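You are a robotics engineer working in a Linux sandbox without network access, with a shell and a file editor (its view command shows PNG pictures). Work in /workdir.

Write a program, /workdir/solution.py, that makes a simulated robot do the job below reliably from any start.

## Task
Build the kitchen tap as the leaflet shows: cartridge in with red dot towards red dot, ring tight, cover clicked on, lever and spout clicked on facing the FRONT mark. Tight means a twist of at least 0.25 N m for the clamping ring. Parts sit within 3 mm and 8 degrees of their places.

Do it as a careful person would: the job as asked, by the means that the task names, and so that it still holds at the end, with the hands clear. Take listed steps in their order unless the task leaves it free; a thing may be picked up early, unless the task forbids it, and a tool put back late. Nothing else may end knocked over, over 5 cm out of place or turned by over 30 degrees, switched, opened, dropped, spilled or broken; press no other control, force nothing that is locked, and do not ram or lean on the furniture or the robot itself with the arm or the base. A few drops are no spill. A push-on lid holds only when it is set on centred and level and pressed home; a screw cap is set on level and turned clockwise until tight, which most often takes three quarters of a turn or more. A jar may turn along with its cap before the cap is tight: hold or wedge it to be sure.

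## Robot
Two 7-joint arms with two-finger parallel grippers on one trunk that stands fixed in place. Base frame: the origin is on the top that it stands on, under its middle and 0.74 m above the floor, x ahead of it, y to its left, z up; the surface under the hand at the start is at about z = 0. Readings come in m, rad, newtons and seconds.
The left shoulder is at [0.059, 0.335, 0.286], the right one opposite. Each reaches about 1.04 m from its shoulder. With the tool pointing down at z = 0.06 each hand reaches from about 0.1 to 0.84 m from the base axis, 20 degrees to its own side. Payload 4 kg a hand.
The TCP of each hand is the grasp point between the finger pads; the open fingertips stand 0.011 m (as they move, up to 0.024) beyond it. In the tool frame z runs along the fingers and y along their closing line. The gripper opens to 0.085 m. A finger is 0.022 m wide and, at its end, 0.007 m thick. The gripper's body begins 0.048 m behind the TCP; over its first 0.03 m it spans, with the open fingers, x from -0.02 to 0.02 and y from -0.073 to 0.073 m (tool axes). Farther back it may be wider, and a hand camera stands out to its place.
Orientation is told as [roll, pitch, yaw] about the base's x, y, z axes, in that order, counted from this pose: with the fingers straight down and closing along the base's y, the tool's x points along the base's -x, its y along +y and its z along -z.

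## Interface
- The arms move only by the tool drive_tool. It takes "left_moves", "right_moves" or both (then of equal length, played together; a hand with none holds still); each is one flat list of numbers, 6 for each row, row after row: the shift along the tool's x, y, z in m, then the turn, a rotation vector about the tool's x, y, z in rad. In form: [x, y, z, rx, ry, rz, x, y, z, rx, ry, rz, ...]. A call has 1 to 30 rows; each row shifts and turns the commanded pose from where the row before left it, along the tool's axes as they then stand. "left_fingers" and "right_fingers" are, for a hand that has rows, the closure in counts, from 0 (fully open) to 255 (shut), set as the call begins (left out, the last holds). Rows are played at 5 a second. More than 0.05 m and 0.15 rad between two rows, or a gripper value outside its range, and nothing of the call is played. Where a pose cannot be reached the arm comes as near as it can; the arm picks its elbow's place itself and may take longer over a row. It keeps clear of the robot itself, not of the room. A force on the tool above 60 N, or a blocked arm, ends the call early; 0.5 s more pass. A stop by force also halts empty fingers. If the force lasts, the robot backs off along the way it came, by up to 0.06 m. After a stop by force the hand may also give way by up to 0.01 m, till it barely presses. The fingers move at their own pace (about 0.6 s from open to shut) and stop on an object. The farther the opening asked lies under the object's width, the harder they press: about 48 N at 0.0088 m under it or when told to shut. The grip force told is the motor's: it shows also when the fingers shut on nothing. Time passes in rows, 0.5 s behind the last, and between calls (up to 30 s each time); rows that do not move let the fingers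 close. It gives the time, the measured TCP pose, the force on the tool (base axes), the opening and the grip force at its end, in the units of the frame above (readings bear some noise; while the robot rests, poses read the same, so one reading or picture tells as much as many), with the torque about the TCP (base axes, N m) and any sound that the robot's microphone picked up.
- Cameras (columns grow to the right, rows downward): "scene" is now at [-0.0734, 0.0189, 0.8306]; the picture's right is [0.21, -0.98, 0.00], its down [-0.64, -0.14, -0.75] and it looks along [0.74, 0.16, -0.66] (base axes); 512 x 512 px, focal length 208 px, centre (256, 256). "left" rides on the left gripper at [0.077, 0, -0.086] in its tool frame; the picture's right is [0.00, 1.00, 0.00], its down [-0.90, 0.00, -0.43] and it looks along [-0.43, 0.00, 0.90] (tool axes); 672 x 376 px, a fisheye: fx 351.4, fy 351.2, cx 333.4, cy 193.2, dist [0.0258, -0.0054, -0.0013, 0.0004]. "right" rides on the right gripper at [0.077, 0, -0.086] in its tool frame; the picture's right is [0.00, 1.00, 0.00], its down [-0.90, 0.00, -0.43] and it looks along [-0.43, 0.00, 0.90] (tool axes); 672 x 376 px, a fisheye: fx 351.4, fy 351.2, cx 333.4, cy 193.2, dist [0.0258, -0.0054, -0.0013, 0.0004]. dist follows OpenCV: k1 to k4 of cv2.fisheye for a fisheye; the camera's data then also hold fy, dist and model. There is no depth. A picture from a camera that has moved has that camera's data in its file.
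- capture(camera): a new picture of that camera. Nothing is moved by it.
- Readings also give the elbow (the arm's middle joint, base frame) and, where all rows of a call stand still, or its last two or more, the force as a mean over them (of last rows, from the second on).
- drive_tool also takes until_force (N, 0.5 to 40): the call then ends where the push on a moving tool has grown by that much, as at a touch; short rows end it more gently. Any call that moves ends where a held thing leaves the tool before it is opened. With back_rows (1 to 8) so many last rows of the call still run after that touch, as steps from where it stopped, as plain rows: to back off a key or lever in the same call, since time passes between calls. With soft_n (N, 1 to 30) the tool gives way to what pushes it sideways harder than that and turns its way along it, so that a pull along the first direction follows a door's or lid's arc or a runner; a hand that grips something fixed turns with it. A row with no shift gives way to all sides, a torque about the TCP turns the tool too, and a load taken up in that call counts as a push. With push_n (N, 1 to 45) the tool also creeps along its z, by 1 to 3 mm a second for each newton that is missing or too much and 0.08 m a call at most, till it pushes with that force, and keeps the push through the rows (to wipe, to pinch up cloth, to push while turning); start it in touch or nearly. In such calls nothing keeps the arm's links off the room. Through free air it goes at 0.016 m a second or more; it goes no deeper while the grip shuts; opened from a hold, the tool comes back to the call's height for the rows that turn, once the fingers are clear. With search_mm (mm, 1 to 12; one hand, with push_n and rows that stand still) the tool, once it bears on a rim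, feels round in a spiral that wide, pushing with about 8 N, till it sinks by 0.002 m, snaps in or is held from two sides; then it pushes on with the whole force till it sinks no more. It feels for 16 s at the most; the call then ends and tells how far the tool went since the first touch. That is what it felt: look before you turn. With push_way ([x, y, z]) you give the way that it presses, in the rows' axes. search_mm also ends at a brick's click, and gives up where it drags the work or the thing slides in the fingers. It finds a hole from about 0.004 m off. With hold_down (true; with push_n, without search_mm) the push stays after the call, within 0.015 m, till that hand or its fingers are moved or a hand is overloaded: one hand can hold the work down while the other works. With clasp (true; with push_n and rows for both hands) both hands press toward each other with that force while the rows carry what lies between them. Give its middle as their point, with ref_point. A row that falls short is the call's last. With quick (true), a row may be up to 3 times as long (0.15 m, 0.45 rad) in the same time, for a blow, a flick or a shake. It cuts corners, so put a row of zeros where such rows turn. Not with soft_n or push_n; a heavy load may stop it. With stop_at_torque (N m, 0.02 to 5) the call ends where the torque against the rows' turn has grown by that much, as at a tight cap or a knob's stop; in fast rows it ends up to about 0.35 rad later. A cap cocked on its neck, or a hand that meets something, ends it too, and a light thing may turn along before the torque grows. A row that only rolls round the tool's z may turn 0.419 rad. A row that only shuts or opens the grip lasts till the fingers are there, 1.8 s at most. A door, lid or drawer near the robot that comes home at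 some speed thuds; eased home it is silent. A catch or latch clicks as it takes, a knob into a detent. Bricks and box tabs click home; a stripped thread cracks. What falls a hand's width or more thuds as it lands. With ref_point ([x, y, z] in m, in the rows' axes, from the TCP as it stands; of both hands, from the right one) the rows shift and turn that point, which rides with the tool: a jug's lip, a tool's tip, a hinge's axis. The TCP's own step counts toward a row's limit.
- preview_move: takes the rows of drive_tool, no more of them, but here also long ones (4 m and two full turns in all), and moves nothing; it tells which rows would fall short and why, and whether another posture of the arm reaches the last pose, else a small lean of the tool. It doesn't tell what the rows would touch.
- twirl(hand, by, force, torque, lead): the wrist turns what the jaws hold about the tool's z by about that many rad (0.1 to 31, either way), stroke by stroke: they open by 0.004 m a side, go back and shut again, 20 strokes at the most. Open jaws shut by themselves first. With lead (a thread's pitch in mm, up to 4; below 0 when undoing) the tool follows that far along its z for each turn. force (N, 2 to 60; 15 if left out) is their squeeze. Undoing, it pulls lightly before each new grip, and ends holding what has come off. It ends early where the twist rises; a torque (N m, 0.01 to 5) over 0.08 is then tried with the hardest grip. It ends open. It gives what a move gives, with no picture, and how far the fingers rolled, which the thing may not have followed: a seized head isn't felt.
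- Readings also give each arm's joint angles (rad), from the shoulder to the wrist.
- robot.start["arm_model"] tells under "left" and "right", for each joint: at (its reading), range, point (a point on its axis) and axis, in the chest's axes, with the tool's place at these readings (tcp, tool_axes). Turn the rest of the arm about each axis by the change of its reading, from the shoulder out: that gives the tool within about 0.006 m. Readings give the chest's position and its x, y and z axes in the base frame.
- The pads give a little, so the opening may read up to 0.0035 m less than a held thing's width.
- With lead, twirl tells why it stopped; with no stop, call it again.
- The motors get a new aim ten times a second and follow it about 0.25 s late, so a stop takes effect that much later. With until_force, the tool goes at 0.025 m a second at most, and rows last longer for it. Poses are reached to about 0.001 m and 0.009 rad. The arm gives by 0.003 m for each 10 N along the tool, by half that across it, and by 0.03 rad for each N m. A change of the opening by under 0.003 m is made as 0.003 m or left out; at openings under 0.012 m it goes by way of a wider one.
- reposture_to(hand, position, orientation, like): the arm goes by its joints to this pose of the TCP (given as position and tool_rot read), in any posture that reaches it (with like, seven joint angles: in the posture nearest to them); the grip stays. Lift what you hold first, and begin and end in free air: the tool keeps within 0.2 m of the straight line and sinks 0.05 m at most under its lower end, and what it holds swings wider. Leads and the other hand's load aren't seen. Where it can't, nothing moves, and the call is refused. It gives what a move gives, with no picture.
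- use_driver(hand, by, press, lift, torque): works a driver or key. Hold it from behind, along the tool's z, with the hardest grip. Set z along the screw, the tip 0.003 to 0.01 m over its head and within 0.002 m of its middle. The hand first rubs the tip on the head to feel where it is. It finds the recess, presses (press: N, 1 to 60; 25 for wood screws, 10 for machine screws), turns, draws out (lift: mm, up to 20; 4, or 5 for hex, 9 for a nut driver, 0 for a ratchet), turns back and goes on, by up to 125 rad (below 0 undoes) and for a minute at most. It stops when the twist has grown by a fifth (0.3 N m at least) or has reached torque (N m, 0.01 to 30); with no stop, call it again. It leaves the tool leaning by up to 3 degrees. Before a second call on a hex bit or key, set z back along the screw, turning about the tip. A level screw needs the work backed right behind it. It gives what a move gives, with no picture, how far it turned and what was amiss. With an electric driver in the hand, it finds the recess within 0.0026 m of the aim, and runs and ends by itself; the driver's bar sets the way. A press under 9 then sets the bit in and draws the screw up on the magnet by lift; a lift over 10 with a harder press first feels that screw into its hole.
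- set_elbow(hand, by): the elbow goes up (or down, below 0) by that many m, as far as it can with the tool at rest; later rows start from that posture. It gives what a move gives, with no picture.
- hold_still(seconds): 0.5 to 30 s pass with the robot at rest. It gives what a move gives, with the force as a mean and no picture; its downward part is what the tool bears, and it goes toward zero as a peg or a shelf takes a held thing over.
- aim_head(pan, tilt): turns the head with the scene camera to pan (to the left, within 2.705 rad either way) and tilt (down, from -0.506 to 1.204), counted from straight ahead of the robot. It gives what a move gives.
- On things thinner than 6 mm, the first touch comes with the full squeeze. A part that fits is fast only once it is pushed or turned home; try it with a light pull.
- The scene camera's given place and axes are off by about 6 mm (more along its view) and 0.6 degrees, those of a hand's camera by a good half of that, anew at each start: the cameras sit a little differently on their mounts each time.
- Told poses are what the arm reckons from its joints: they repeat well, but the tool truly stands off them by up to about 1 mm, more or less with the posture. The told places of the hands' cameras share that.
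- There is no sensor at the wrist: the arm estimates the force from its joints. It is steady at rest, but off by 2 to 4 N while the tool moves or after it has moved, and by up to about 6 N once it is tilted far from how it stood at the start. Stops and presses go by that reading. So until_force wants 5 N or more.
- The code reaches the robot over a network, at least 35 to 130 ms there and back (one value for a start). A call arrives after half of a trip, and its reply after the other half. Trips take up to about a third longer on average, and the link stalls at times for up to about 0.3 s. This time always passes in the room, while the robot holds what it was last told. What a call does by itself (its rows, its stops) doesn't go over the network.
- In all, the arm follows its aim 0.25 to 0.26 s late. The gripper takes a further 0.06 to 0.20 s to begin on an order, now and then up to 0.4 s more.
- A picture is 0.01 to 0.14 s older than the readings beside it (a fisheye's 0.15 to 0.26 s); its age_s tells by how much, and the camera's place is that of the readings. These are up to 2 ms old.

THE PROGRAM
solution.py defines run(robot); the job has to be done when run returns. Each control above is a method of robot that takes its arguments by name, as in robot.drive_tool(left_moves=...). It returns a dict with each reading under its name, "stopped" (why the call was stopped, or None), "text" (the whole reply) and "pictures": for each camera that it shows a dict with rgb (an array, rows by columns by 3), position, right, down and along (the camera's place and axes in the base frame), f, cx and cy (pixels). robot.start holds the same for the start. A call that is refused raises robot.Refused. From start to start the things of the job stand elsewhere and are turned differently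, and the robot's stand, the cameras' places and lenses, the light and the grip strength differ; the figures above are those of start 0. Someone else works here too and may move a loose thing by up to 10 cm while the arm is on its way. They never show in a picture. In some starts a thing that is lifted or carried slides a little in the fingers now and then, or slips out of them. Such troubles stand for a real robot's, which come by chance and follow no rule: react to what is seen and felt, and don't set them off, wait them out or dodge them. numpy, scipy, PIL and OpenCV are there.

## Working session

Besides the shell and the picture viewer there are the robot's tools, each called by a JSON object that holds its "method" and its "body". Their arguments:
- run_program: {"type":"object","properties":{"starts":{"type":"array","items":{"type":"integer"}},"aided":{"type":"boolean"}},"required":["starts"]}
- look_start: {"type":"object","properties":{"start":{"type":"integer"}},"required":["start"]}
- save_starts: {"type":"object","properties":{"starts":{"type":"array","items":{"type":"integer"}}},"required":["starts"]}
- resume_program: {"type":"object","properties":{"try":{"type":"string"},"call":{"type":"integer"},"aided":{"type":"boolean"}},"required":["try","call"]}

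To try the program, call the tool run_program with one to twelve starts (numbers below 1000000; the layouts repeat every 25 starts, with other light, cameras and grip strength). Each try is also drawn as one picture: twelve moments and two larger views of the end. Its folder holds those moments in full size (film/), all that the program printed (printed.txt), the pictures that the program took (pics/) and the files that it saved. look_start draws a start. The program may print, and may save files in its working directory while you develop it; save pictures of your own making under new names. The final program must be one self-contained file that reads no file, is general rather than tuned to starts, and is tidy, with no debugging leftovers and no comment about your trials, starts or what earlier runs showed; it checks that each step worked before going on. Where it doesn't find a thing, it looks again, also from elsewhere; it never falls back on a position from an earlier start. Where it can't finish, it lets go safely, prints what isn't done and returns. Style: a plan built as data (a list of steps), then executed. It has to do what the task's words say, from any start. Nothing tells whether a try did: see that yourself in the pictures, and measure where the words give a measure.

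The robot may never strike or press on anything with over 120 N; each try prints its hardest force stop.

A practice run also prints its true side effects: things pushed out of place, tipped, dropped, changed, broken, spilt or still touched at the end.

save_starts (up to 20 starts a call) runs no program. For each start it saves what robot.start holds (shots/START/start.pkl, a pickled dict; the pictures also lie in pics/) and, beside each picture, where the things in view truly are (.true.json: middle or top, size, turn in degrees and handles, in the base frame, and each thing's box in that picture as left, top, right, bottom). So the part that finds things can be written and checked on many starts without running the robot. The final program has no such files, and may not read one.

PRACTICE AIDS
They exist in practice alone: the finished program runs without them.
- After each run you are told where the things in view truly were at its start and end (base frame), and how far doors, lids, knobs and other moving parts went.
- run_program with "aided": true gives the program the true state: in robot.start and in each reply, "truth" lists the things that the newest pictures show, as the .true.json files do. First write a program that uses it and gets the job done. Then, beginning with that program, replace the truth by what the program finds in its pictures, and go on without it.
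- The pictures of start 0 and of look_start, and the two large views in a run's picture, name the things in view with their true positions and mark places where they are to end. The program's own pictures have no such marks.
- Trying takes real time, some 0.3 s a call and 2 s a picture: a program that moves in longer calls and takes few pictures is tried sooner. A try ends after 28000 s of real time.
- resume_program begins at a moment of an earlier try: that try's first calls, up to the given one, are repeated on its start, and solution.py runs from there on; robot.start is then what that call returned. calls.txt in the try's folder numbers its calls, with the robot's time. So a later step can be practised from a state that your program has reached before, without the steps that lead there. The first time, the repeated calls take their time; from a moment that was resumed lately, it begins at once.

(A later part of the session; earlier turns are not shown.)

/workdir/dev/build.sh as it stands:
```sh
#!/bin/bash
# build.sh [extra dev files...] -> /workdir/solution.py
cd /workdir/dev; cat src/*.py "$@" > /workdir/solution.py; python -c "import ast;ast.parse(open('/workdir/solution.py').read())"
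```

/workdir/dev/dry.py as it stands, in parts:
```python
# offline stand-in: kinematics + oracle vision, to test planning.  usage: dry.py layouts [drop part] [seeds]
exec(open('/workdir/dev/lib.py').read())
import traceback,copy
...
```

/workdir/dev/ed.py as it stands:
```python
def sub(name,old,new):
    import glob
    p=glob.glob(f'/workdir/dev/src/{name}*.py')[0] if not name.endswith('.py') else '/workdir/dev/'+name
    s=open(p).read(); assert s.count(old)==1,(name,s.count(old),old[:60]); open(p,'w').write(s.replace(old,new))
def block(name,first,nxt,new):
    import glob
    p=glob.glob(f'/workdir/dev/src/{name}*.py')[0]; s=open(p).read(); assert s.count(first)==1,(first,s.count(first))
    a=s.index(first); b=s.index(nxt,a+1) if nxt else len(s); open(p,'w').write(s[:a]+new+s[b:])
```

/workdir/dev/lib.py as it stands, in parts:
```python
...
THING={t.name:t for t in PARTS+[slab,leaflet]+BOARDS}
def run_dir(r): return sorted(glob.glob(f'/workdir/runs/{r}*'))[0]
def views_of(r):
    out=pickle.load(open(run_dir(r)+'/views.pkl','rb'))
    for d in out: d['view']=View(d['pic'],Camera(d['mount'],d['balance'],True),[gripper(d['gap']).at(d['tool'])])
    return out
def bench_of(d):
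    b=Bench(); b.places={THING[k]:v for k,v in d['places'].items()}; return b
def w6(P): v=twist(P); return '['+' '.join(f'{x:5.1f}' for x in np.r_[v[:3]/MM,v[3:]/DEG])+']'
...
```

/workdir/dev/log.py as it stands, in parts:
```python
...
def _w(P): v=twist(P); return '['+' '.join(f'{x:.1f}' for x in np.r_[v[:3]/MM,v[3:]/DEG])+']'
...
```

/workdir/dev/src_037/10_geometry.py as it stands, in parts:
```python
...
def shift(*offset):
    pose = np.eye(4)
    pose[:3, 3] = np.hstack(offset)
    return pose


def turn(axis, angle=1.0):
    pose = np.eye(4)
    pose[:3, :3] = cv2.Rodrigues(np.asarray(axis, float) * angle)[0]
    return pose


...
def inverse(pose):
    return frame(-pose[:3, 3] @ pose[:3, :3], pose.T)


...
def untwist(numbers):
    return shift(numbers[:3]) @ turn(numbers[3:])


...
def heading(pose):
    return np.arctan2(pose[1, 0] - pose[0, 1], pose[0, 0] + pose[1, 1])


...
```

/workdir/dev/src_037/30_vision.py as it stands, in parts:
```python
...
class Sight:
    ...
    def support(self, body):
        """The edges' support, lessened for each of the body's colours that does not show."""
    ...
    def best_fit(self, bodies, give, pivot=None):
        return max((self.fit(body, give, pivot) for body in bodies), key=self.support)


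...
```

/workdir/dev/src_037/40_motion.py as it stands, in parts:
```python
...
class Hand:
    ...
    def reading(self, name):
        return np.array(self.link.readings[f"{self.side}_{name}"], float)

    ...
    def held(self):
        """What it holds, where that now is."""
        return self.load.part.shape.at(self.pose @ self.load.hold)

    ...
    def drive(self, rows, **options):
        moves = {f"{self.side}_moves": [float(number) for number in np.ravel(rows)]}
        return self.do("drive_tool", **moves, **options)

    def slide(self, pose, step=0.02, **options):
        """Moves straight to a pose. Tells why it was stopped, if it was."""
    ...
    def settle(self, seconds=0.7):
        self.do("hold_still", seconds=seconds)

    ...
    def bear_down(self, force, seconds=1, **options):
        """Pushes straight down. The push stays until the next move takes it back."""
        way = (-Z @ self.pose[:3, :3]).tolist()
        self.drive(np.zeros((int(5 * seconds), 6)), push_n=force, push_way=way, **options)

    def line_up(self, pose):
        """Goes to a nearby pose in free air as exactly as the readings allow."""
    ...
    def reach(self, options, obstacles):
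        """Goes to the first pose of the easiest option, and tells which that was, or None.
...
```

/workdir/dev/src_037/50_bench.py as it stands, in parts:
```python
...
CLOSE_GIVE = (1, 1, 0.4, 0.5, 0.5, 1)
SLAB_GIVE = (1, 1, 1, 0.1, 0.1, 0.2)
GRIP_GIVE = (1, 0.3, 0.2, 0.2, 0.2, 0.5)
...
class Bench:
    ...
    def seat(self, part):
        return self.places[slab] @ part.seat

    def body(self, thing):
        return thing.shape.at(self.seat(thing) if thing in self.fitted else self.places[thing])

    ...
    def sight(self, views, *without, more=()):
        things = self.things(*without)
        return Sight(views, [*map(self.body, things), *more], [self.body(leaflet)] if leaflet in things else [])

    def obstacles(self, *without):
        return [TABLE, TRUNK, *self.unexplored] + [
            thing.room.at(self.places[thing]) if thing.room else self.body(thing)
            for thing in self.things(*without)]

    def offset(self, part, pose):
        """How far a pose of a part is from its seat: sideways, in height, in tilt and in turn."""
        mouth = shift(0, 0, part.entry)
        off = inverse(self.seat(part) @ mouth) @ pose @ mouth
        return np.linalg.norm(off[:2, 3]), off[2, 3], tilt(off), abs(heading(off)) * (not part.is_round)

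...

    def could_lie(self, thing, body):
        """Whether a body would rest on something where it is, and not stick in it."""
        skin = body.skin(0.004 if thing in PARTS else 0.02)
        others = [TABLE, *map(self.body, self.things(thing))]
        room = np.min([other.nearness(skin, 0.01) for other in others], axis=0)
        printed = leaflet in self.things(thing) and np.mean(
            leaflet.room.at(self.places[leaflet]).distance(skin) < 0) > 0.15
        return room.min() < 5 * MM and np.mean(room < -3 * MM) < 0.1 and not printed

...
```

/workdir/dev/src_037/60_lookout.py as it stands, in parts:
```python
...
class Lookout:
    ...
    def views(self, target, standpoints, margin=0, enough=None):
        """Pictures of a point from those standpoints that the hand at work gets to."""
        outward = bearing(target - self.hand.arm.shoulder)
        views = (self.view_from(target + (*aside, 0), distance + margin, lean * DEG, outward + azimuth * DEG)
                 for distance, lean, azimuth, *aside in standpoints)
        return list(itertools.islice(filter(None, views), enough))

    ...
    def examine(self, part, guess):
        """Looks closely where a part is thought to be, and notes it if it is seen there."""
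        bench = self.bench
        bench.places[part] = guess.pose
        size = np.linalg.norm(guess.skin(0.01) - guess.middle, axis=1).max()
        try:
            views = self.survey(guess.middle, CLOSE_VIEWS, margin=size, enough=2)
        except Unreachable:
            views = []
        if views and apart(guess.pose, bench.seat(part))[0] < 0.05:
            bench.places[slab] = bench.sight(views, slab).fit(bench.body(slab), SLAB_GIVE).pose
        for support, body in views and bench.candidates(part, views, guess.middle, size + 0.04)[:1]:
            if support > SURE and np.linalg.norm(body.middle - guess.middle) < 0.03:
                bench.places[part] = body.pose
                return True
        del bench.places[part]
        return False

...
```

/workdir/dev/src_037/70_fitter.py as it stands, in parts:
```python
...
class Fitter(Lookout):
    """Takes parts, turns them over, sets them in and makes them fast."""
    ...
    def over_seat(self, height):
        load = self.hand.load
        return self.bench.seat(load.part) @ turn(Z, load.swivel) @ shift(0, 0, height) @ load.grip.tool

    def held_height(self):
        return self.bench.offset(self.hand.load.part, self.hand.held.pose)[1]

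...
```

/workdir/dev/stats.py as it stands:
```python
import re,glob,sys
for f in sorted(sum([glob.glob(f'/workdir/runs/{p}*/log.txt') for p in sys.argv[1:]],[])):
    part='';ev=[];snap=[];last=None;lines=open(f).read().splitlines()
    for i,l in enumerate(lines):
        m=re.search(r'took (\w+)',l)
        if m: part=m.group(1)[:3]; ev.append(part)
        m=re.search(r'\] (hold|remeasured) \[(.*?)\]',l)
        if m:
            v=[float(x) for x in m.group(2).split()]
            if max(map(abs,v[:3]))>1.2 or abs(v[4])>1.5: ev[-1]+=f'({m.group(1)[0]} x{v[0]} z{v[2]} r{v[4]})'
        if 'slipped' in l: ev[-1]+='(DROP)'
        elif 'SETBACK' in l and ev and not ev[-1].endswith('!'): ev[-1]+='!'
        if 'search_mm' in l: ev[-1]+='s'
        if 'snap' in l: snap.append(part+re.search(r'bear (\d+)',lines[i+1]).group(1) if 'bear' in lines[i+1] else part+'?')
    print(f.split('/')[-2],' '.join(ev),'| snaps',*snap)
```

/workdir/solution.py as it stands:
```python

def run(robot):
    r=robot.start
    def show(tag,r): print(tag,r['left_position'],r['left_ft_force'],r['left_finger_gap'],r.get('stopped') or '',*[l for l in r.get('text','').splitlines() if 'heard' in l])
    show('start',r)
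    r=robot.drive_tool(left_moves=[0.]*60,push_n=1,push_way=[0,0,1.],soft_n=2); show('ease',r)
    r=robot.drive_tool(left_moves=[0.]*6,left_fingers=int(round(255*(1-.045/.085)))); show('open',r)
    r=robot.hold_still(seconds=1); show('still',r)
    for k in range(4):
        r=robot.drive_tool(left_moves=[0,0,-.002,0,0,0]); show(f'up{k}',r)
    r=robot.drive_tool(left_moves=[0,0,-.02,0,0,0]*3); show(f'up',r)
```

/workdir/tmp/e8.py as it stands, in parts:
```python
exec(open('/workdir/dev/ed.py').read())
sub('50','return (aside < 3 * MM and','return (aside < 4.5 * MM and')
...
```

```bash
cd /workdir; pkill -f dry.py; sleep 0.5; pkill -f dry.py; sleep 0.5; pkill -f dry.py; sleep 1; pgrep -fa dry.py
cat > tmp/v.py <<'E'
exec(open('/workdir/dev/lib.py').read())
# every close examination of a part near its seat: free fit against a fit that the tap guides
for r in sorted(glob.glob('/workdir/runs/03[17]_*/views.pkl')):
    r=r.split('/')[-2]; V=views_of(r); L=open(run_dir(r)+'/log.txt').read().splitlines()
    for l in L:
        import re
        m=re.match(r'\[\d+s c(\d+)\] seen (.*?) \[(.*)\]',l)
        if not m: continue
        c=int(m.group(1)); part=THING[m.group(2)]; ds=[d for d in V if d['call']<=c][-2:]; views=[d['view'] for d in ds]
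        b=bench_of(ds[-1]); b.fitted=PARTS[:PARTS.index(part)]
        b.places[slab]=b.sight(views,slab).fit(b.body(slab),SLAB_GIVE).pose
        S=b.sight(views,part); seat=b.seat(part)
        free=part.shape.at(seat@untwist(np.array(m.group(3).split(),float)*np.r_[[MM]*3,[DEG]*3]))
        free=S.fit(free,CLOSE_GIVE)
        mouth=seat@shift(0,0,part.entry)
        g=S.best_fit([part.shape.at(seat@shift(0,0,h*MM)) for h in (0,2,4)],(.15,.15,1,.7,.7,3),mouth)
        print(r[4:],c,part.name[:5],'free',w6(inverse(seat)@free.pose),f'{S.support(free):.2f}','guided',w6(inverse(seat)@g.pose),f'{S.support(g):.2f}',f'{S.support(g)/S.support(free):.2f}')
E
OMP_NUM_THREADS=1 python tmp/v.py > tmp/guided.txt; sort -k3,3 -s tmp/guided.txt
```

```text
start200 124 cartr free [ -0.6   0.0   0.5  -0.5   1.8   0.1] 0.56 guided [ -0.8  -0.3   0.6  -0.7   2.0   0.2] 0.55 0.98
start202 136 cartr free [ -0.0   0.2  -0.0   0.2  -0.0  -0.5] 0.55 guided [  0.0   0.1   0.0   0.1  -0.1  -0.4] 0.55 1.00
start204 137 cartr free [  0.1  -0.1   0.4   0.2   0.9  -0.2] 0.57 guided [ -0.5   0.1   0.3   0.4   1.4  -0.3] 0.56 0.98
start206 292 cartr free [ -0.2  -0.7   0.0  -0.7  -0.6   1.6] 0.55 guided [  0.4  -0.2   0.1  -0.2  -1.1   1.2] 0.54 0.99
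start207 128 cartr free [ -0.5   0.1   0.2  -0.4  -0.0  -0.6] 0.48 guided [  0.2  -0.3   0.2  -0.6  -0.6  -0.6] 0.48 1.00
start209 135 cartr free [  0.5  -0.5   0.0  -0.8   0.1  -0.9] 0.56 guided [ -0.3  -0.4   0.0  -0.6   0.8  -0.7] 0.57 1.01
start210 136 cartr free [  0.5  -0.4   0.2  -0.7  -0.2   0.1] 0.53 guided [ -0.1  -0.3   0.2  -0.6   0.3   0.2] 0.53 1.00
start212 129 cartr free [ -0.1   0.6  -0.1   0.3   0.3  -1.5] 0.63 guided [ -0.2   0.1  -0.0  -0.1   0.3  -1.2] 0.62 0.99
start213 143 cartr free [  0.0  -0.1   0.6   0.4  -1.1   2.1] 0.62 guided [  0.5   0.3   0.7   0.7  -1.6   1.9] 0.60 0.97
start215 131 cartr free [  0.1   0.3   0.7   1.1  -0.9   0.3] 0.59 guided [  0.5   0.5   0.8   1.2  -1.3   0.3] 0.59 0.99
start217 136 cartr free [ -0.1   0.1   0.6  -0.2  -0.8  -0.1] 0.53 guided [  0.6  -0.2   0.8  -0.5  -1.4  -0.1] 0.51 0.97
start219 128 cartr free [ -0.2  -0.3   0.1   0.4  -0.2  -0.2] 0.56 guided [  0.2   0.2   0.2   0.8  -0.6  -0.1] 0.56 0.99
start300 135 cartr free [ -0.0  -0.0   3.6   0.1  -0.9   3.2] 0.64 guided [  0.5  -0.0   3.6   0.1  -1.3   2.9] 0.62 0.98
start300 141 cartr free [  0.0   0.1   3.5   0.3  -0.9   3.8] 0.63 guided [  0.4   0.1   3.5   0.3  -1.2   3.5] 0.62 0.99
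start300 171 cartr free [  0.3   0.6  -0.0   0.3   0.2   0.3] 0.61 guided [ -0.1   0.1  -0.1  -0.2   0.6   0.1] 0.61 0.99
start303 138 cartr free [ -0.3   0.2   0.1   0.1  -0.3   0.2] 0.56 guided [  0.2  -0.0   0.1  -0.2  -0.8   0.0] 0.55 0.98
start306 173 cartr free [  0.3  -0.0  -0.6  -0.5   0.2  -3.3] 0.54 guided [ -0.1  -0.3  -0.5  -0.7   0.4  -2.9] 0.53 0.99
start323 183 cartr free [ -0.0   0.6   0.3   1.4   0.4   1.2] 0.56 guided [ -0.2   0.7   0.3   1.4   0.5   1.0] 0.56 0.99
start200 257 clamp free [  0.2  -0.0   0.3   0.4   0.3   0.0] 0.56 guided [  0.1  -0.0   0.3   0.3   0.3   0.0] 0.55 0.99
start202 269 clamp free [  0.1  -0.1   0.4   0.5  -0.7   0.0] 0.56 guided [  0.1  -0.1   0.4   0.3  -0.4   0.0] 0.55 0.99
start204 269 clamp free [  0.0  -0.1   0.5  -0.0  -0.9  -0.1] 0.52 guided [ -0.0  -0.1   0.6   0.2  -0.5   0.0] 0.52 0.99
start206 465 clamp free [ -0.3   0.1   0.5  -1.0  -0.4  -0.4] 0.52 guided [ -0.1   0.1   0.4  -0.8  -0.4   0.0] 0.53 1.01
start207 261 clamp free [  0.1   0.2   0.2  -0.0   0.9   0.0] 0.54 guided [  0.1   0.1   0.3  -0.2   0.4   0.0] 0.54 1.00
start209 312 clamp free [ -0.2   0.0   0.3  -0.9  -0.5  -0.0] 0.53 guided [ -0.1   0.0   0.4  -0.5  -0.4   0.0] 0.53 0.99
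start210 308 clamp free [  0.3  -0.2   0.6   0.7  -1.5   0.0] 0.49 guided [  0.1  -0.2   0.6  -0.1  -0.4  -0.0] 0.47 0.96
start212 262 clamp free [  0.2  -0.2  -0.1   0.4   0.2   0.0] 0.55 guided [  0.2  -0.1   0.0   0.1   0.3  -0.0] 0.54 0.98
start213 276 clamp free [ -0.1  -0.2   0.5   0.7  -0.4   0.0] 0.52 guided [ -0.1  -0.2   0.6   0.4  -0.3   0.0] 0.52 0.99
start215 263 clamp free [ -0.0   0.1   0.5   1.0   0.3   0.1] 0.56 guided [  0.0   0.0   0.6   0.6   0.2  -0.0] 0.55 0.99
start217 275 clamp free [ -0.2   0.3   0.9   1.4  -0.0  -0.0] 0.48 guided [ -0.1   0.1   0.9   0.6   0.1   0.0] 0.48 0.99
start219 261 clamp free [  0.4  -0.1   0.1   1.0   0.6   0.0] 0.54 guided [  0.3  -0.1   0.3   0.6   0.5  -0.0] 0.53 0.97
start300 304 clamp free [  0.1  -0.2   0.2   0.4   0.1   0.0] 0.57 guided [  0.0  -0.1   0.2   0.3   0.2   0.0] 0.57 1.00
start303 281 clamp free [  0.1  -0.1   0.3   0.5  -1.0  -0.0] 0.53 guided [  0.0  -0.1   0.3   0.3  -0.4  -0.0] 0.53 0.99
start306 318 clamp free [  0.2   0.3  -0.1  -0.8  -0.9   0.1] 0.52 guided [  0.1   0.2  -0.1  -0.6  -0.4  -0.0] 0.51 0.98
start323 318 clamp free [  0.3   0.2   0.7   0.9   1.3  -0.0] 0.46 guided [  0.2   0.1   0.6   0.6   0.7  -0.0] 0.47 1.02
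start200 326 cover free [ -0.0   0.1   0.4   0.7   0.1  -0.0] 0.60 guided [ -0.0   0.0   0.4   0.3  -0.0  -0.0] 0.62 1.02
start202 365 cover free [  0.4   0.1   0.6   0.3  -0.7   0.1] 0.52 guided [  0.3   0.1   0.6   0.2  -0.6   0.0] 0.50 0.98
start204 338 cover free [ -0.3   0.2   0.1   0.9   0.4   0.1] 0.58 guided [ -0.2   0.0   0.3   0.4   0.1   0.0] 0.59 1.02
start206 535 cover free [ -0.3   0.1   0.7  -0.7   0.3  -0.0] 0.61 guided [ -0.2   0.0   0.6  -0.2   0.2  -0.0] 0.61 1.00
start207 330 cover free [  0.3   0.1  -0.0  -0.5  -0.5  90.2] 0.66 guided [  0.1   0.1   0.2  -0.0  -0.1  -0.0] 0.67 1.01
start209 380 cover free [ -0.0   0.4  -0.2   1.3  -0.0  -0.0] 0.60 guided [ -0.0   0.2  -0.0   0.4   0.1   0.0] 0.60 1.00
start210 376 cover free [ -0.0  -0.6   0.8  -0.1  -1.3 -90.0] 0.56 guided [ -0.1  -0.2   0.8  -0.3  -0.3  -0.0] 0.55 0.99
start212 330 cover free [  0.2  -0.2   0.1   0.0   0.7   0.2] 0.67 guided [  0.1  -0.1   0.2   0.0   0.1   0.0] 0.69 1.03
start213 337 cover free [ -0.3   0.2   0.3   1.2   0.7 -60.3] 0.51 guided [ -0.1   0.0   0.5   0.7  -0.1   0.0] 0.52 1.02
start215 365 cover free [ -0.1  -0.1   0.4  -0.5   0.2   0.1] 0.63 guided [ -0.0  -0.0   0.5  -0.2   0.0   0.0] 0.64 1.01
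start217 350 cover free [ -0.1   0.2   0.6   1.2   0.1   0.2] 0.59 guided [ -0.0   0.1   0.6   0.6   0.1  -0.0] 0.60 1.02
start219 330 cover free [  0.2  -0.2   0.1  -0.2   0.8   0.0] 0.60 guided [  0.1  -0.2   0.1  -0.1   0.2   0.0] 0.63 1.05
start300 372 cover free [ -0.1  -0.0   0.0   0.4   0.5   0.0] 0.61 guided [ -0.0  -0.0   0.0   0.2   0.2   0.0] 0.62 1.01
start303 349 cover free [ -0.1  -0.3   0.1  -0.5   0.5   0.0] 0.59 guided [ -0.1  -0.2   0.1  -0.3   0.3   0.0] 0.59 1.00
start306 388 cover free [  0.1   0.3  -0.1   0.1  -0.7  -0.0] 0.59 guided [  0.1   0.2  -0.0   0.0  -0.2  -0.0] 0.59 1.00
start323 389 cover free [ -0.1  -0.0   0.3   0.7   0.1  89.6] 0.64 guided [ -0.0  -0.0   0.4   0.3   0.2   0.0] 0.63 0.99
start200 397 lever free [  0.0  -0.0  -0.6   0.7   0.2  -0.2] 0.50 guided [ -0.0   0.1  -0.5   0.7   0.3  -0.2] 0.50 1.00
start202 438 lever free [ -0.3  -0.2  -0.0  -0.3  -1.4  -0.2] 0.59 guided [ -0.1  -0.1   0.1  -0.3  -1.0  -0.5] 0.59 0.99
start204 412 lever free [  1.3  -0.0   0.1   0.0  -2.2   0.1] 0.55 guided [  0.5   0.0   0.1   0.0  -0.7   0.3] 0.54 0.98
start206 782 lever free [ -0.4  -0.1  -0.4   0.1  -0.4   1.0] 0.50 guided [ -0.2  -0.0  -0.2   0.2  -0.4   0.9] 0.50 0.99
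start207 449 lever free [ -0.2  -0.1  -0.4   0.0   2.1   0.1] 0.59 guided [ -0.0  -0.1  -0.4   0.0   0.9   0.3] 0.58 0.98
start209 457 lever free [  0.3  -0.2  -0.3  -0.3  -0.0  -1.2] 0.49 guided [  0.1  -0.1  -0.1  -0.1   0.1  -1.1] 0.49 1.00
start210 451 lever free [  0.8  -0.3   0.2   0.2  -0.9   0.7] 0.64 guided [  0.4  -0.2   0.1   0.1  -0.3   0.8] 0.61 0.95
start212 402 lever free [ -0.1   0.3  -0.2   0.7   0.1  -0.2] 0.56 guided [ -0.1   0.2  -0.1   0.5   0.1  -0.2] 0.56 1.00
start213 410 lever free [  0.0  -0.3   1.1   0.1  -0.7   2.4] 0.56 guided [ -0.0  -0.1   1.1   0.1  -0.4   2.3] 0.57 1.01
start215 437 lever free [ -0.1  -0.4  -0.5  -0.1   0.1   0.1] 0.50 guided [ -0.0  -0.2  -0.4  -0.1   0.1   0.1] 0.49 0.98
start217 463 lever free [ -0.2  -0.2  -0.3  -0.0   0.7   0.4] 0.48 guided [ -0.0  -0.1  -0.3  -0.0   0.2   0.4] 0.48 1.00
start219 403 lever free [  0.1  -0.1  -0.3   1.1  -0.3   0.1] 0.52 guided [ -0.0   0.1  -0.3   1.1   0.1   0.0] 0.51 0.98
start300 444 lever free [  0.5   0.1  -0.6   0.5   0.4  -0.2] 0.51 guided [  0.1   0.0  -0.5   0.4   0.8   0.0] 0.50 0.98
start303 430 lever free [ -0.1  -0.3   0.2  -0.1  -1.2   0.0] 0.63 guided [ -0.1  -0.2   0.1  -0.2  -0.7  -0.2] 0.63 0.99
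start306 465 lever free [  0.3  -0.1  -0.6  -0.5   0.1  -2.7] 0.55 guided [  0.2  -0.1  -0.5  -0.3   0.1  -2.6] 0.54 0.99
start323 467 lever free [  0.0  -0.4  -0.2   0.5   0.8   0.8] 0.51 guided [  0.1  -0.1  -0.3   0.3   0.4   0.9] 0.50 1.00
start200 463 spout free [ -0.4   0.6   1.1   2.3   0.2  -0.2] 0.51 guided [ -0.0   0.8   1.2   2.4   0.1  -0.2] 0.50 0.99
start200 494 spout free [ -0.5   0.0  -0.4   0.4   0.2   0.8] 0.57 guided [ -0.1   0.2  -0.3   0.5   0.0   0.8] 0.57 0.99
start202 498 spout free [ -0.4   0.8   1.4   2.3  -0.4   0.3] 0.55 guided [  0.2   0.8   1.3   2.3  -0.7   0.2] 0.53 0.96
start202 529 spout free [ -0.1   0.0  -0.4   0.2  -0.7  -0.3] 0.53 guided [  0.3   0.1  -0.3   0.2  -0.8  -0.3] 0.53 1.00
start204 472 spout free [  0.5   0.4   0.9   2.0  -0.1   0.1] 0.51 guided [ -0.0   0.7   1.2   2.1   0.2   0.1] 0.51 0.99
start204 503 spout free [  0.4  -0.3  -0.5   0.0  -0.2  -0.4] 0.52 guided [  0.0   0.1  -0.1   0.3   0.0  -0.5] 0.51 0.98
start206 881 spout free [  2.7  -1.7  -1.1   1.0  -0.6  -0.6] 0.46 guided [ -0.1   0.5   0.5   1.4   0.4  -0.3] 0.44 0.97
start206 912 spout free [  1.1  -1.1  -2.5  -0.6  -0.0   0.1] 0.45 guided [ -0.1   0.0  -0.9  -0.0   0.4   0.2] 0.45 0.99
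start207 509 spout free [ -0.2   0.6   1.3   2.0   0.7  -0.5] 0.45 guided [ -0.4   0.6   2.0   1.9   1.0  -0.3] 0.44 0.99
start207 539 spout free [ -0.3  -0.4  -0.3  -0.2   0.3  -0.1] 0.49 guided [ -0.1  -0.1  -0.0   0.0   0.2  -0.1] 0.49 0.99
start209 520 spout free [ -0.2   0.3   0.3   1.4   0.1   0.1] 0.47 guided [ -0.0   0.5   0.6   1.4  -0.0   0.1] 0.46 0.98
start209 551 spout free [ -0.1  -0.3  -1.1  -0.8   0.1  -0.4] 0.45 guided [ -0.0  -0.2  -0.8  -0.6   0.1  -0.4] 0.45 1.01
start210 512 spout free [ -0.1   0.4   1.1   2.5  -0.2   0.3] 0.52 guided [  0.1   0.8   1.3   2.6  -0.3   0.3] 0.51 0.99
start210 542 spout free [ -0.2  -0.3  -0.7   0.3  -0.2  -1.4] 0.53 guided [  0.1   0.1  -0.5   0.4  -0.3  -1.4] 0.52 0.99
start212 461 spout free [  0.4   1.1   1.6   2.8  -0.2  -0.4] 0.53 guided [  0.1   0.8   1.5   2.5  -0.1  -0.3] 0.52 0.99
start212 490 spout free [  0.3   0.0  -0.6   0.1  -0.3   0.2] 0.54 guided [  0.1   0.0  -0.5   0.1  -0.2   0.2] 0.54 1.00
start213 470 spout free [ -0.2   0.6   1.4   2.5  -0.2   0.7] 0.50 guided [  0.1   0.8   1.4   2.5  -0.3   0.7] 0.49 0.99
start213 499 spout free [  0.0  -0.4   0.1   0.0  -0.4  -0.7] 0.49 guided [  0.1   0.1   0.5   0.3  -0.5  -0.7] 0.48 1.00
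start215 609 spout free [  1.6  -4.7   0.7   0.5  -2.2 -60.8] 0.39 guided [  0.3  -0.1   3.6  -0.2  -0.6  -1.2] 0.24 0.62
start215 640 spout free [  1.0   0.6   0.5   1.5  -1.0   0.4] 0.38 guided [  0.4   0.4   0.3   1.2  -0.7   0.4] 0.37 0.96
start217 522 spout free [ -0.7   0.4   1.3   1.8   0.3  -0.0] 0.45 guided [ -0.1   0.6   1.4   1.8   0.1  -0.1] 0.45 1.00
start217 552 spout free [ -0.4  -0.0   0.1  -0.2   0.2  -0.6] 0.44 guided [ -0.1  -0.0   0.5  -0.1   0.0  -0.5] 0.43 0.99
start219 462 spout free [ -0.2   0.8   2.1   2.7   0.1  -0.0] 0.53 guided [ -0.1   0.8   2.1   2.6   0.1   0.0] 0.52 1.00
start219 493 spout free [  0.1  -0.0   0.1   0.4  -0.0  -0.1] 0.52 guided [ -0.0   0.2   0.3   0.5   0.0  -0.1] 0.53 1.01
start300 514 spout free [ -0.3   0.5   1.3   2.4   0.1   0.0] 0.47 guided [  0.0   0.7   1.4   2.4  -0.0  -0.0] 0.47 0.99
start300 546 spout free [ -0.1   0.1  -0.2   0.4   0.0   0.3] 0.53 guided [ -0.0   0.2  -0.2   0.5  -0.0   0.3] 0.53 1.00
start303 494 spout free [ -0.3   0.1   1.5   2.1  -0.7 -30.1] 0.51 guided [  0.3   0.6   2.1   1.9  -1.1   0.5] 0.23 0.45
start303 526 spout free [ -0.6  -0.4  -0.3   0.1  -0.3   1.0] 0.49 guided [  0.1   0.1  -0.0   0.3  -0.6   0.9] 0.48 0.98
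start306 531 spout free [  0.4   0.0   0.8   1.9   0.0  -0.3] 0.43 guided [ -0.0   0.6   1.4   1.9   0.1  -0.2] 0.45 1.04
start306 560 spout free [  5.5  -5.5  -4.7  -2.6  -1.6  -1.0] 0.40 guided [ -0.0   0.1   1.0   0.2   0.1  -0.1] 0.41 1.02
start306 566 spout free [  1.5  -1.9  -1.8  -1.2  -0.3  -0.5] 0.38 guided [  0.0   0.1   0.2   0.2   0.2  -0.2] 0.40 1.05
start306 600 spout free [  1.8  -1.6  -0.2   1.3  -0.0   0.3] 0.44 guided [ -0.1   0.6   1.6   1.8   0.4   0.6] 0.40 0.92
start323 526 spout free [  0.3   0.7   2.1   2.7  -0.1  -0.1] 0.52 guided [  0.1   0.7   1.9   2.3   0.1  -0.1] 0.49 0.94
start323 556 spout free [  0.5   0.3   0.6   0.6  -0.0   0.1] 0.49 guided [  0.1   0.2   0.9   0.6   0.2   0.1] 0.48 0.98
```

```bash
cd /workdir; python dev/stats.py 031; for s in 031_start200 031_start202 031_start207 031_start213 037_start303 037_start306 037_start323; do echo == $s; grep -B7 -A7 -m1 "entered cartridge" runs/$s/log.txt | cut -c1-120; done
```

```text
031_start200 cars cla cov lev spo(h x-1.4 z0.0 r-0.1)(r x1.9 z1.4 r-0.8) spo | snaps cov27 lev39 spo33
031_start202 car(r x-1.4 z2.4 r0.4)s cla! cov lev spo spo | snaps cov20 lev39 spo33
031_start204 car(h x-1.1 z4.9 r-0.2)s cla cov lev spo spo | snaps cov27 lev27 spo33
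031_start206 car! car! car! car cars cla(DROP) cla(h x-0.3 z3.0 r-0.0) cov lev(DROP) lev lev lev(h x-4.6 z7.2 r-0.0) lev spos(r x-0.7 z3.4 r9.1) spo | snaps cov20 lev20 spo33
031_start207 cars cla cov lev lev spo spo | snaps cov20 lev33 spo27
031_start209 car(h x0.4 z4.7 r-0.0)s! cla(h x-0.3 z2.2 r-0.0) cov lev(r x-0.9 z1.4 r0.1) spo spo | snaps cov20 lev33 spo33
031_start210 car(h x0.2 z4.2 r-0.0)s cla(DROP) cla(h x-0.4 z-2.8 r-0.0) cov lev(h x2.5 z0.2 r0.0)(r x-4.1 z3.1 r6.9) spo spo | snaps cov12 lev20 spo27
031_start212 cars cla cov lev spo spo | snaps cov20 lev33 spo20
031_start213 car(h x0.1 z6.4 r-0.0)s clas cov lev spo spo | snaps cov20 lev27 spo20
031_start215 cars cla cov(DROP) cov lev spo(DROP) spo(DROP) spo spo(h x4.8 z2.8 r0.0) spo | snaps cov20 lev33 spo33
031_start217 car(h x0.0 z3.3 r0.0)s cla cov(h x-0.5 z10.4 r-0.0) lev lev spo spo | snaps cov20 lev33 spo27
031_start219 cars cla cov lev spo spo | snaps cov20 lev33 spo33
== 031_start200
[234s c90] hold [0.1 -0.3 0.1 0.1 -0.0 0.1] support 0.57
[234s c90]   seat [-0.3 -0.0 -0.3 -0.0 0.0 -0.0] h 60.1
[246s c101] hold [-0.2 -0.3 0.0 -0.0 0.0 0.0] support 0.58
[246s c101]   seat [0.1 -0.1 0.0 -0.0 0.0 -0.0] h 42.9
[269s c107]   bear 10 search_mm [-0.8  1.1  9.4] [1.1 -0.1 27.5 0.1 -0.3 0.9]
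[270s c108]   bear 2 [2.4 3.7 0.7] [1.2 -0.2 27.4 0.1 -0.4 0.3]
[272s c110] hold [-0.6 0.2 -0.0 0.0 -0.0 0.0] support 0.53
[272s c110] entered cartridge [0.5 -0.3 27.4 0.1 -0.4 0.3] swivel 0 [2.3 3.8 0.9]
[275s c111]   bear 12 soft_n [-1.2  1.6 10.5] [0.6 -0.3 27.2 -0.2 0.1 -0.1]
[277s c112]   bear 20 soft_n [-3.1 -0.4 18.8] [1.4 -0.0 26.3 -0.2 -0.2 -0.1]
[279s c113]   bear 27 soft_n [-2.9  1.9 21.8] [1.6 -0.7 15.9 -1.0 -0.2 -0.1]
[280s c114]   bear 33 soft_n [-3.  -0.1 23.9] [1.5 -0.6 -0.1 -1.1 -0.7 0.0]
[283s c115]   bear 1 [2.5 5.2 0.9] [1.5 -0.8 -1.4 -1.2 -0.6 0.0]
[300s c124] cand cartridge 7.0s 0.56 (589.3,34.1,53.7) y6.1 t1.7
[300s c124] seen cartridge [-0.6 0.0 0.5 -0.5 1.8 0.1]
== 031_start202
[257s c98]   seat [-0.8 0.0 -0.3 0.0 -0.0 0.0] h 57.6
[283s c109] hold [0.1 -0.1 -0.0 -0.0 0.0 0.0] support 0.70
[283s c109]   seat [0.1 0.1 0.0 0.0 0.0 -0.0] h 43.2
[297s c120]   ! drive_tool stopped in row 5 (right hand): it sank and bears again, or is held from two sides; the comman
[297s c120]   bear 10 search_mm [-1.5 -0.2 -0.5] [1.1 0.4 30.4 0.5 -0.2 -0.2]
[299s c121]   bear 2 [-1.8 -0.6  2. ] [1.1 0.4 30.4 0.5 -0.2 -0.2]
[300s c123] hold [0.3 0.2 0.0 -0.2 -0.0 0.0] support 0.62
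[300s c123] entered cartridge [1.3 0.1 30.3 0.4 -0.2 -0.2] swivel 0 [-1.6 -0.4  2. ]
[303s c124]   bear 12 soft_n [-3.  -1.9  9.6] [1.7 0.1 26.8 0.3 -0.1 -0.2]
[305s c125]   bear 20 soft_n [-0.1 -1.6  7.7] [1.8 0.0 6.6 0.3 -0.4 -0.2]
[307s c126]   bear 27 soft_n [-2.  -2.9 25.3] [2.5 -0.4 0.0 0.1 -1.5 -0.3]
[310s c127]   bear 1 [2.  3.6 0.7] [1.7 -0.3 -0.1 0.2 -1.4 -0.3]
[326s c136] cand cartridge 7.1s 0.55 (522.4,37.7,53.3) y35.8 t0.2
[326s c136] seen cartridge [-0.0 0.2 -0.0 0.2 -0.0 -0.5]
[349s c142] cand clamping ring 2.7s 0.62 (340.2,-192.3,8.7) y-0.0 t0.7
== 031_start207
[234s c90] hold [-0.2 0.3 0.1 0.1 -0.1 0.1] support 0.52
[234s c90]   seat [-0.5 0.5 0.0 0.1 0.0 0.0] h 59.6
[245s c101] hold [0.3 -0.2 0.1 0.1 -0.0 -0.0] support 0.55
[245s c101]   seat [-0.1 -0.0 -0.3 0.0 0.0 0.0] h 42.5
[273s c112]   bear 10 search_mm [-2.4 -4.6  7.5] [-0.2 -0.6 17.3 -0.1 -0.1 1.0]
[274s c113]   bear 2 [-1.5 -2.6  2.3] [-0.5 -0.3 17.3 0.0 -0.0 0.3]
[276s c115] hold [-0.4 0.3 -0.1 0.0 0.1 0.0] support 0.46
[276s c115] entered cartridge [-0.7 -0.6 17.3 -0.0 -0.1 0.2] swivel 0 [-1.6 -2.2  2.1]
[278s c116]   bear 12 soft_n [-1.1 -2.3 11.4] [-0.9 -0.3 16.4 0.1 -0.1 0.1]
[280s c117]   bear 20 soft_n [-1.2 -1.8 12.2] [-1.0 -0.6 2.8 0.1 0.3 0.1]
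[282s c118]   bear 27 soft_n [-1.1 -3.9 26.9] [-1.1 -0.4 -0.7 0.1 0.5 0.2]
[285s c119]   bear 1 [ 1.3  2.9 -0.4] [-0.9 -0.4 -0.5 -0.1 0.6 0.2]
[310s c128] cand cartridge 7.0s 0.48 (398.5,19.7,54.3) y-133.4 t0.3
[310s c128] seen cartridge [-0.5 0.1 0.2 -0.4 -0.0 -0.6]
[333s c134] cand clamping ring 2.9s 0.54 (324.9,-117.2,9.3) y-0.0 t0.8
== 031_start213
[284s c109] hold [0.4 -0.1 0.0 -0.0 -0.0 -0.0] support 0.70
[284s c109]   seat [-0.4 -0.2 -0.3 0.1 0.0 0.0] h 43.0
[312s c120]   bear 10 search_mm [2.4 3.6 6.8] [1.9 -1.3 21.6 0.1 -1.0 2.4]
[314s c121]   bear 2 [3.1 5.1 0.6] [1.0 -1.6 21.4 -0.2 -1.0 3.1]
[315s c123] hold [-1.1 -0.1 -0.1 0.2 0.1 0.1] support 0.57
[331s c129] side view True
[331s c129] remeasured [1.0 0.5 -1.0 0.7 -0.2 -0.2] own support 0.64
[331s c129] entered cartridge [-0.1 -0.7 22.5 0.7 -0.7 3.2] swivel 0 [2.4 4.2 1. ]
[349s c130]   bear 12 soft_n [-1.2  0.4 12.2] [-0.5 -0.8 22.4 0.7 -0.4 3.2]
[351s c131]   bear 20 soft_n [ 0.4  0.3 16.8] [0.2 -0.6 14.9 1.1 -0.7 3.2]
[353s c132]   bear 27 soft_n [-1.6  1.  19.8] [1.3 0.0 1.2 1.3 -1.2 3.6]
[355s c133]   bear 33 soft_n [-2.5  0.3 31.6] [2.1 0.8 -0.3 1.1 -1.5 3.5]
[358s c134]   bear 1 [4.5 6.8 1.5] [0.4 0.7 0.2 1.2 -1.1 3.5]
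[375s c143] cand cartridge 5.5s 0.62 (516.9,46.3,53.4) y35.7 t0.8
[375s c143] seen cartridge [0.0 -0.1 0.6 0.4 -1.1 2.2]
== 037_start303
[256s c100]   seat [-0.3 0.3 -0.1 0.0 0.0 -0.1] h 56.3
[277s c111] hold [-0.0 0.1 0.0 -0.0 0.0 0.0] support 0.65
[277s c111]   seat [0.1 0.1 0.3 0.0 0.0 -0.0] h 43.1
[290s c122]   ! drive_tool stopped in row 5 (right hand): it sank and bears again, or is held from two sides; the comman
[290s c122]   bear 10 search_mm [ 0.6 -1.2 -0.8] [0.9 -0.6 29.3 -0.0 -0.3 0.0]
[292s c123]   bear 2 [-0.1 -1.8  3.4] [1.0 -0.6 29.3 -0.0 -0.3 0.0]
[293s c125] hold [0.1 0.0 0.0 0.0 -0.0 0.0] support 0.64
[293s c125] entered cartridge [1.1 -0.6 29.3 -0.0 -0.3 -0.0] swivel 0 [ 0.2 -1.8  3.5]
[296s c126]   bear 12 soft_n [-1.1 -4.2 10.2] [1.3 -0.1 25.7 -0.0 -0.2 -0.0]
[298s c127]   bear 20 soft_n [-1.4 -1.2  9.6] [1.6 -0.3 7.2 0.1 -0.4 -0.0]
[300s c128]   bear 27 soft_n [-1.7 -2.7 25.3] [1.9 -0.5 -0.1 0.0 -1.0 -0.1]
[302s c129]   bear 1 [2.1 1.8 0.3] [1.0 -0.3 -0.2 0.1 -0.8 -0.1]
[318s c138] cand cartridge 10.1s 0.57 (492.0,51.0,52.9) y43.0 t0.1
[318s c138] seen cartridge [-0.3 0.2 0.1 0.1 -0.3 0.2]
[344s c144] cand clamping ring 3.7s 0.60 (373.8,-154.4,7.8) y-0.0 t1.0
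== 037_start306
[331s c134] hold [-0.7 0.1 -0.0 -0.0 0.0 0.1] support 0.62
[331s c134]   seat [-0.1 0.2 0.0 0.0 0.0 0.0] h 59.7
[342s c145] hold [0.1 0.1 0.0 0.0 0.0 0.1] support 0.62
[342s c145]   seat [0.0 -0.0 -0.1 0.0 -0.0 0.0] h 43.2
[370s c156]   bear 10 search_mm [-2.9 -3.4  8.1] [0.0 -1.4 28.4 -0.5 0.3 -3.1]
[372s c157]   bear 2 [-2.6 -2.3  1.9] [0.0 -1.4 28.3 -0.3 0.1 -3.4]
[373s c159] hold [-0.1 0.3 -0.0 -0.3 0.1 0.0] support 0.56
[373s c159] entered cartridge [0.1 -0.7 28.4 -0.0 0.2 -3.5] swivel 0 [-2.8 -2.8  2.6]
[376s c160]   bear 12 soft_n [-2.7 -1.6 11.9] [0.2 -0.8 28.4 -0.2 0.1 -3.5]
[378s c161]   bear 20 soft_n [-2.5 -2.9 16.6] [0.3 -0.8 26.2 -0.6 0.1 -3.6]
[380s c162]   bear 27 soft_n [-2.1 -1.  16.5] [0.6 -0.8 8.0 -0.8 0.1 -3.5]
[382s c163]   bear 33 soft_n [-3.3 -2.6 31.3] [0.1 -0.0 -1.0 -0.2 0.1 -3.3]
[385s c164]   bear 1 [2.6 6.7 0.1] [0.1 0.2 -1.0 -0.1 0.1 -3.3]
[407s c173] cand cartridge 7.8s 0.54 (391.6,94.8,54.0) y129.7 t0.3
[407s c173] seen cartridge [0.2 0.0 -0.6 -0.5 0.2 -3.3]
== 037_start323
[359s c143] remeasured [-1.3 -0.1 1.4 0.0 0.7 -0.5] own support 0.62
[359s c143]   seat [0.3 -0.7 -1.4 0.0 -0.1 -0.1] h 60.0
[382s c154] hold [-0.0 0.3 -0.0 0.0 -0.1 -0.1] support 0.64
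[382s c154]   seat [0.2 -0.0 0.1 0.0 -0.1 -0.1] h 42.6
[409s c165]   bear 10 search_mm [ 6.2 -1.5  6.2] [1.2 -0.1 26.7 0.6 -0.9 2.4]
[411s c166]   bear 2 [ 6.9 -2.5  0.5] [1.0 -0.2 26.6 0.6 -0.9 2.1]
[412s c168] hold [-0.5 -0.1 -0.1 -0.1 0.1 -0.2] support 0.53
[412s c168] entered cartridge [1.2 -0.1 26.7 0.7 -0.6 2.3] swivel 0 [ 6.9 -2.4  0.6]
[415s c169]   bear 12 soft_n [ 3.1 -0.2 11.3] [1.1 -0.1 26.7 0.8 -0.4 2.2]
[417s c170]   bear 20 soft_n [ 0.6  1.3 18.6] [1.1 -0.6 25.8 0.6 0.0 2.3]
[419s c171]   bear 27 soft_n [ 0.7  2.1 20.4] [2.0 -0.7 12.7 -0.1 -0.6 2.3]
[421s c172]   bear 33 soft_n [-0.9  2.4 26.9] [2.8 0.3 -1.4 0.8 -0.9 2.6]
[423s c173]   bear 1 [ 7.3 -3.8  0.8] [2.6 0.4 -1.4 1.0 -1.0 2.7]
[450s c183] cand cartridge 9.2s 0.56 (530.6,-50.5,54.0) y-50.4 t1.3
[450s c183] seen cartridge [-0.0 0.6 0.3 1.4 0.4 1.2]
```

```bash
cd /workdir; cat > /tmp/e.py <<'E'
exec(open('/workdir/dev/ed.py').read())
# guided fit
sub('50','''SLAB_GIVE =''','''GUIDED_GIVE = (0.15, 0.15, 1, 0.7, 0.7, 3)
SLAB_GIVE =''')
sub('50','''    def could_lie(self''','''    def guided(self, part, body, views):
        """A part near its seat as the tap would hold it, unless the pictures speak against that."""
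        aside, height, tilted, _ = self.offset(part, body.pose)
        if aside > 0.01 or abs(height) > part.entry - 4 * MM or tilted > 9 * DEG:
            return body
        sight, seat = self.sight(views, part), self.seat(part)
        seat = seat @ turn(Z, heading(inverse(seat) @ body.pose))
        inside = sight.best_fit([body.at(seat @ shift(0, 0, above)) for above in (0, 2 * MM, height)],
                                GUIDED_GIVE, seat @ shift(0, 0, part.entry))
        return inside if sight.support(inside) > 0.88 * sight.support(body) else body

    def could_lie(self''')
sub('60','''                bench.places[part] = body.pose
                return True''','''                bench.places[part] = bench.guided(part, body, views).pose
                return True''')
E
python /tmp/e.py; cat > dev/rim.py <<'E'

del PLAN[1:]
def _ins(self,part):
    hand, load, bench = self.hand, self.hand.load, self.bench
    seatings = list(self.seatings(hand, part, load.grip))
    hand.reach([(0, poses) for swivel, poses in seatings], self.obstacles(part))
    self.aim()
    hand.line_up(self.over_seat(max(self.held_height(), part.entry + 4 * MM)))
    hand.slide(self.over_seat(part.entry + 4 * MM), until_force=GUARD)
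    self.aim()
    hand.line_up(self.over_seat(part.entry + 2.5 * MM))
    for k in range(24):
        hand.drive([[0,0,.0015,0,0,0]]); hand.settle(.5)
        print(f'{41-1.5*k-1.5:.1f}',_w(inverse(bench.seat(part))@hand.held.pose),hand.reading('ft_force'))
        if hand.push>24 or self.held_height()<.026: break
    hand.bear_down(2)
Fitter.insert=_ins
E
dev/build.sh log.py rim.py
```

```text
(no output)
```

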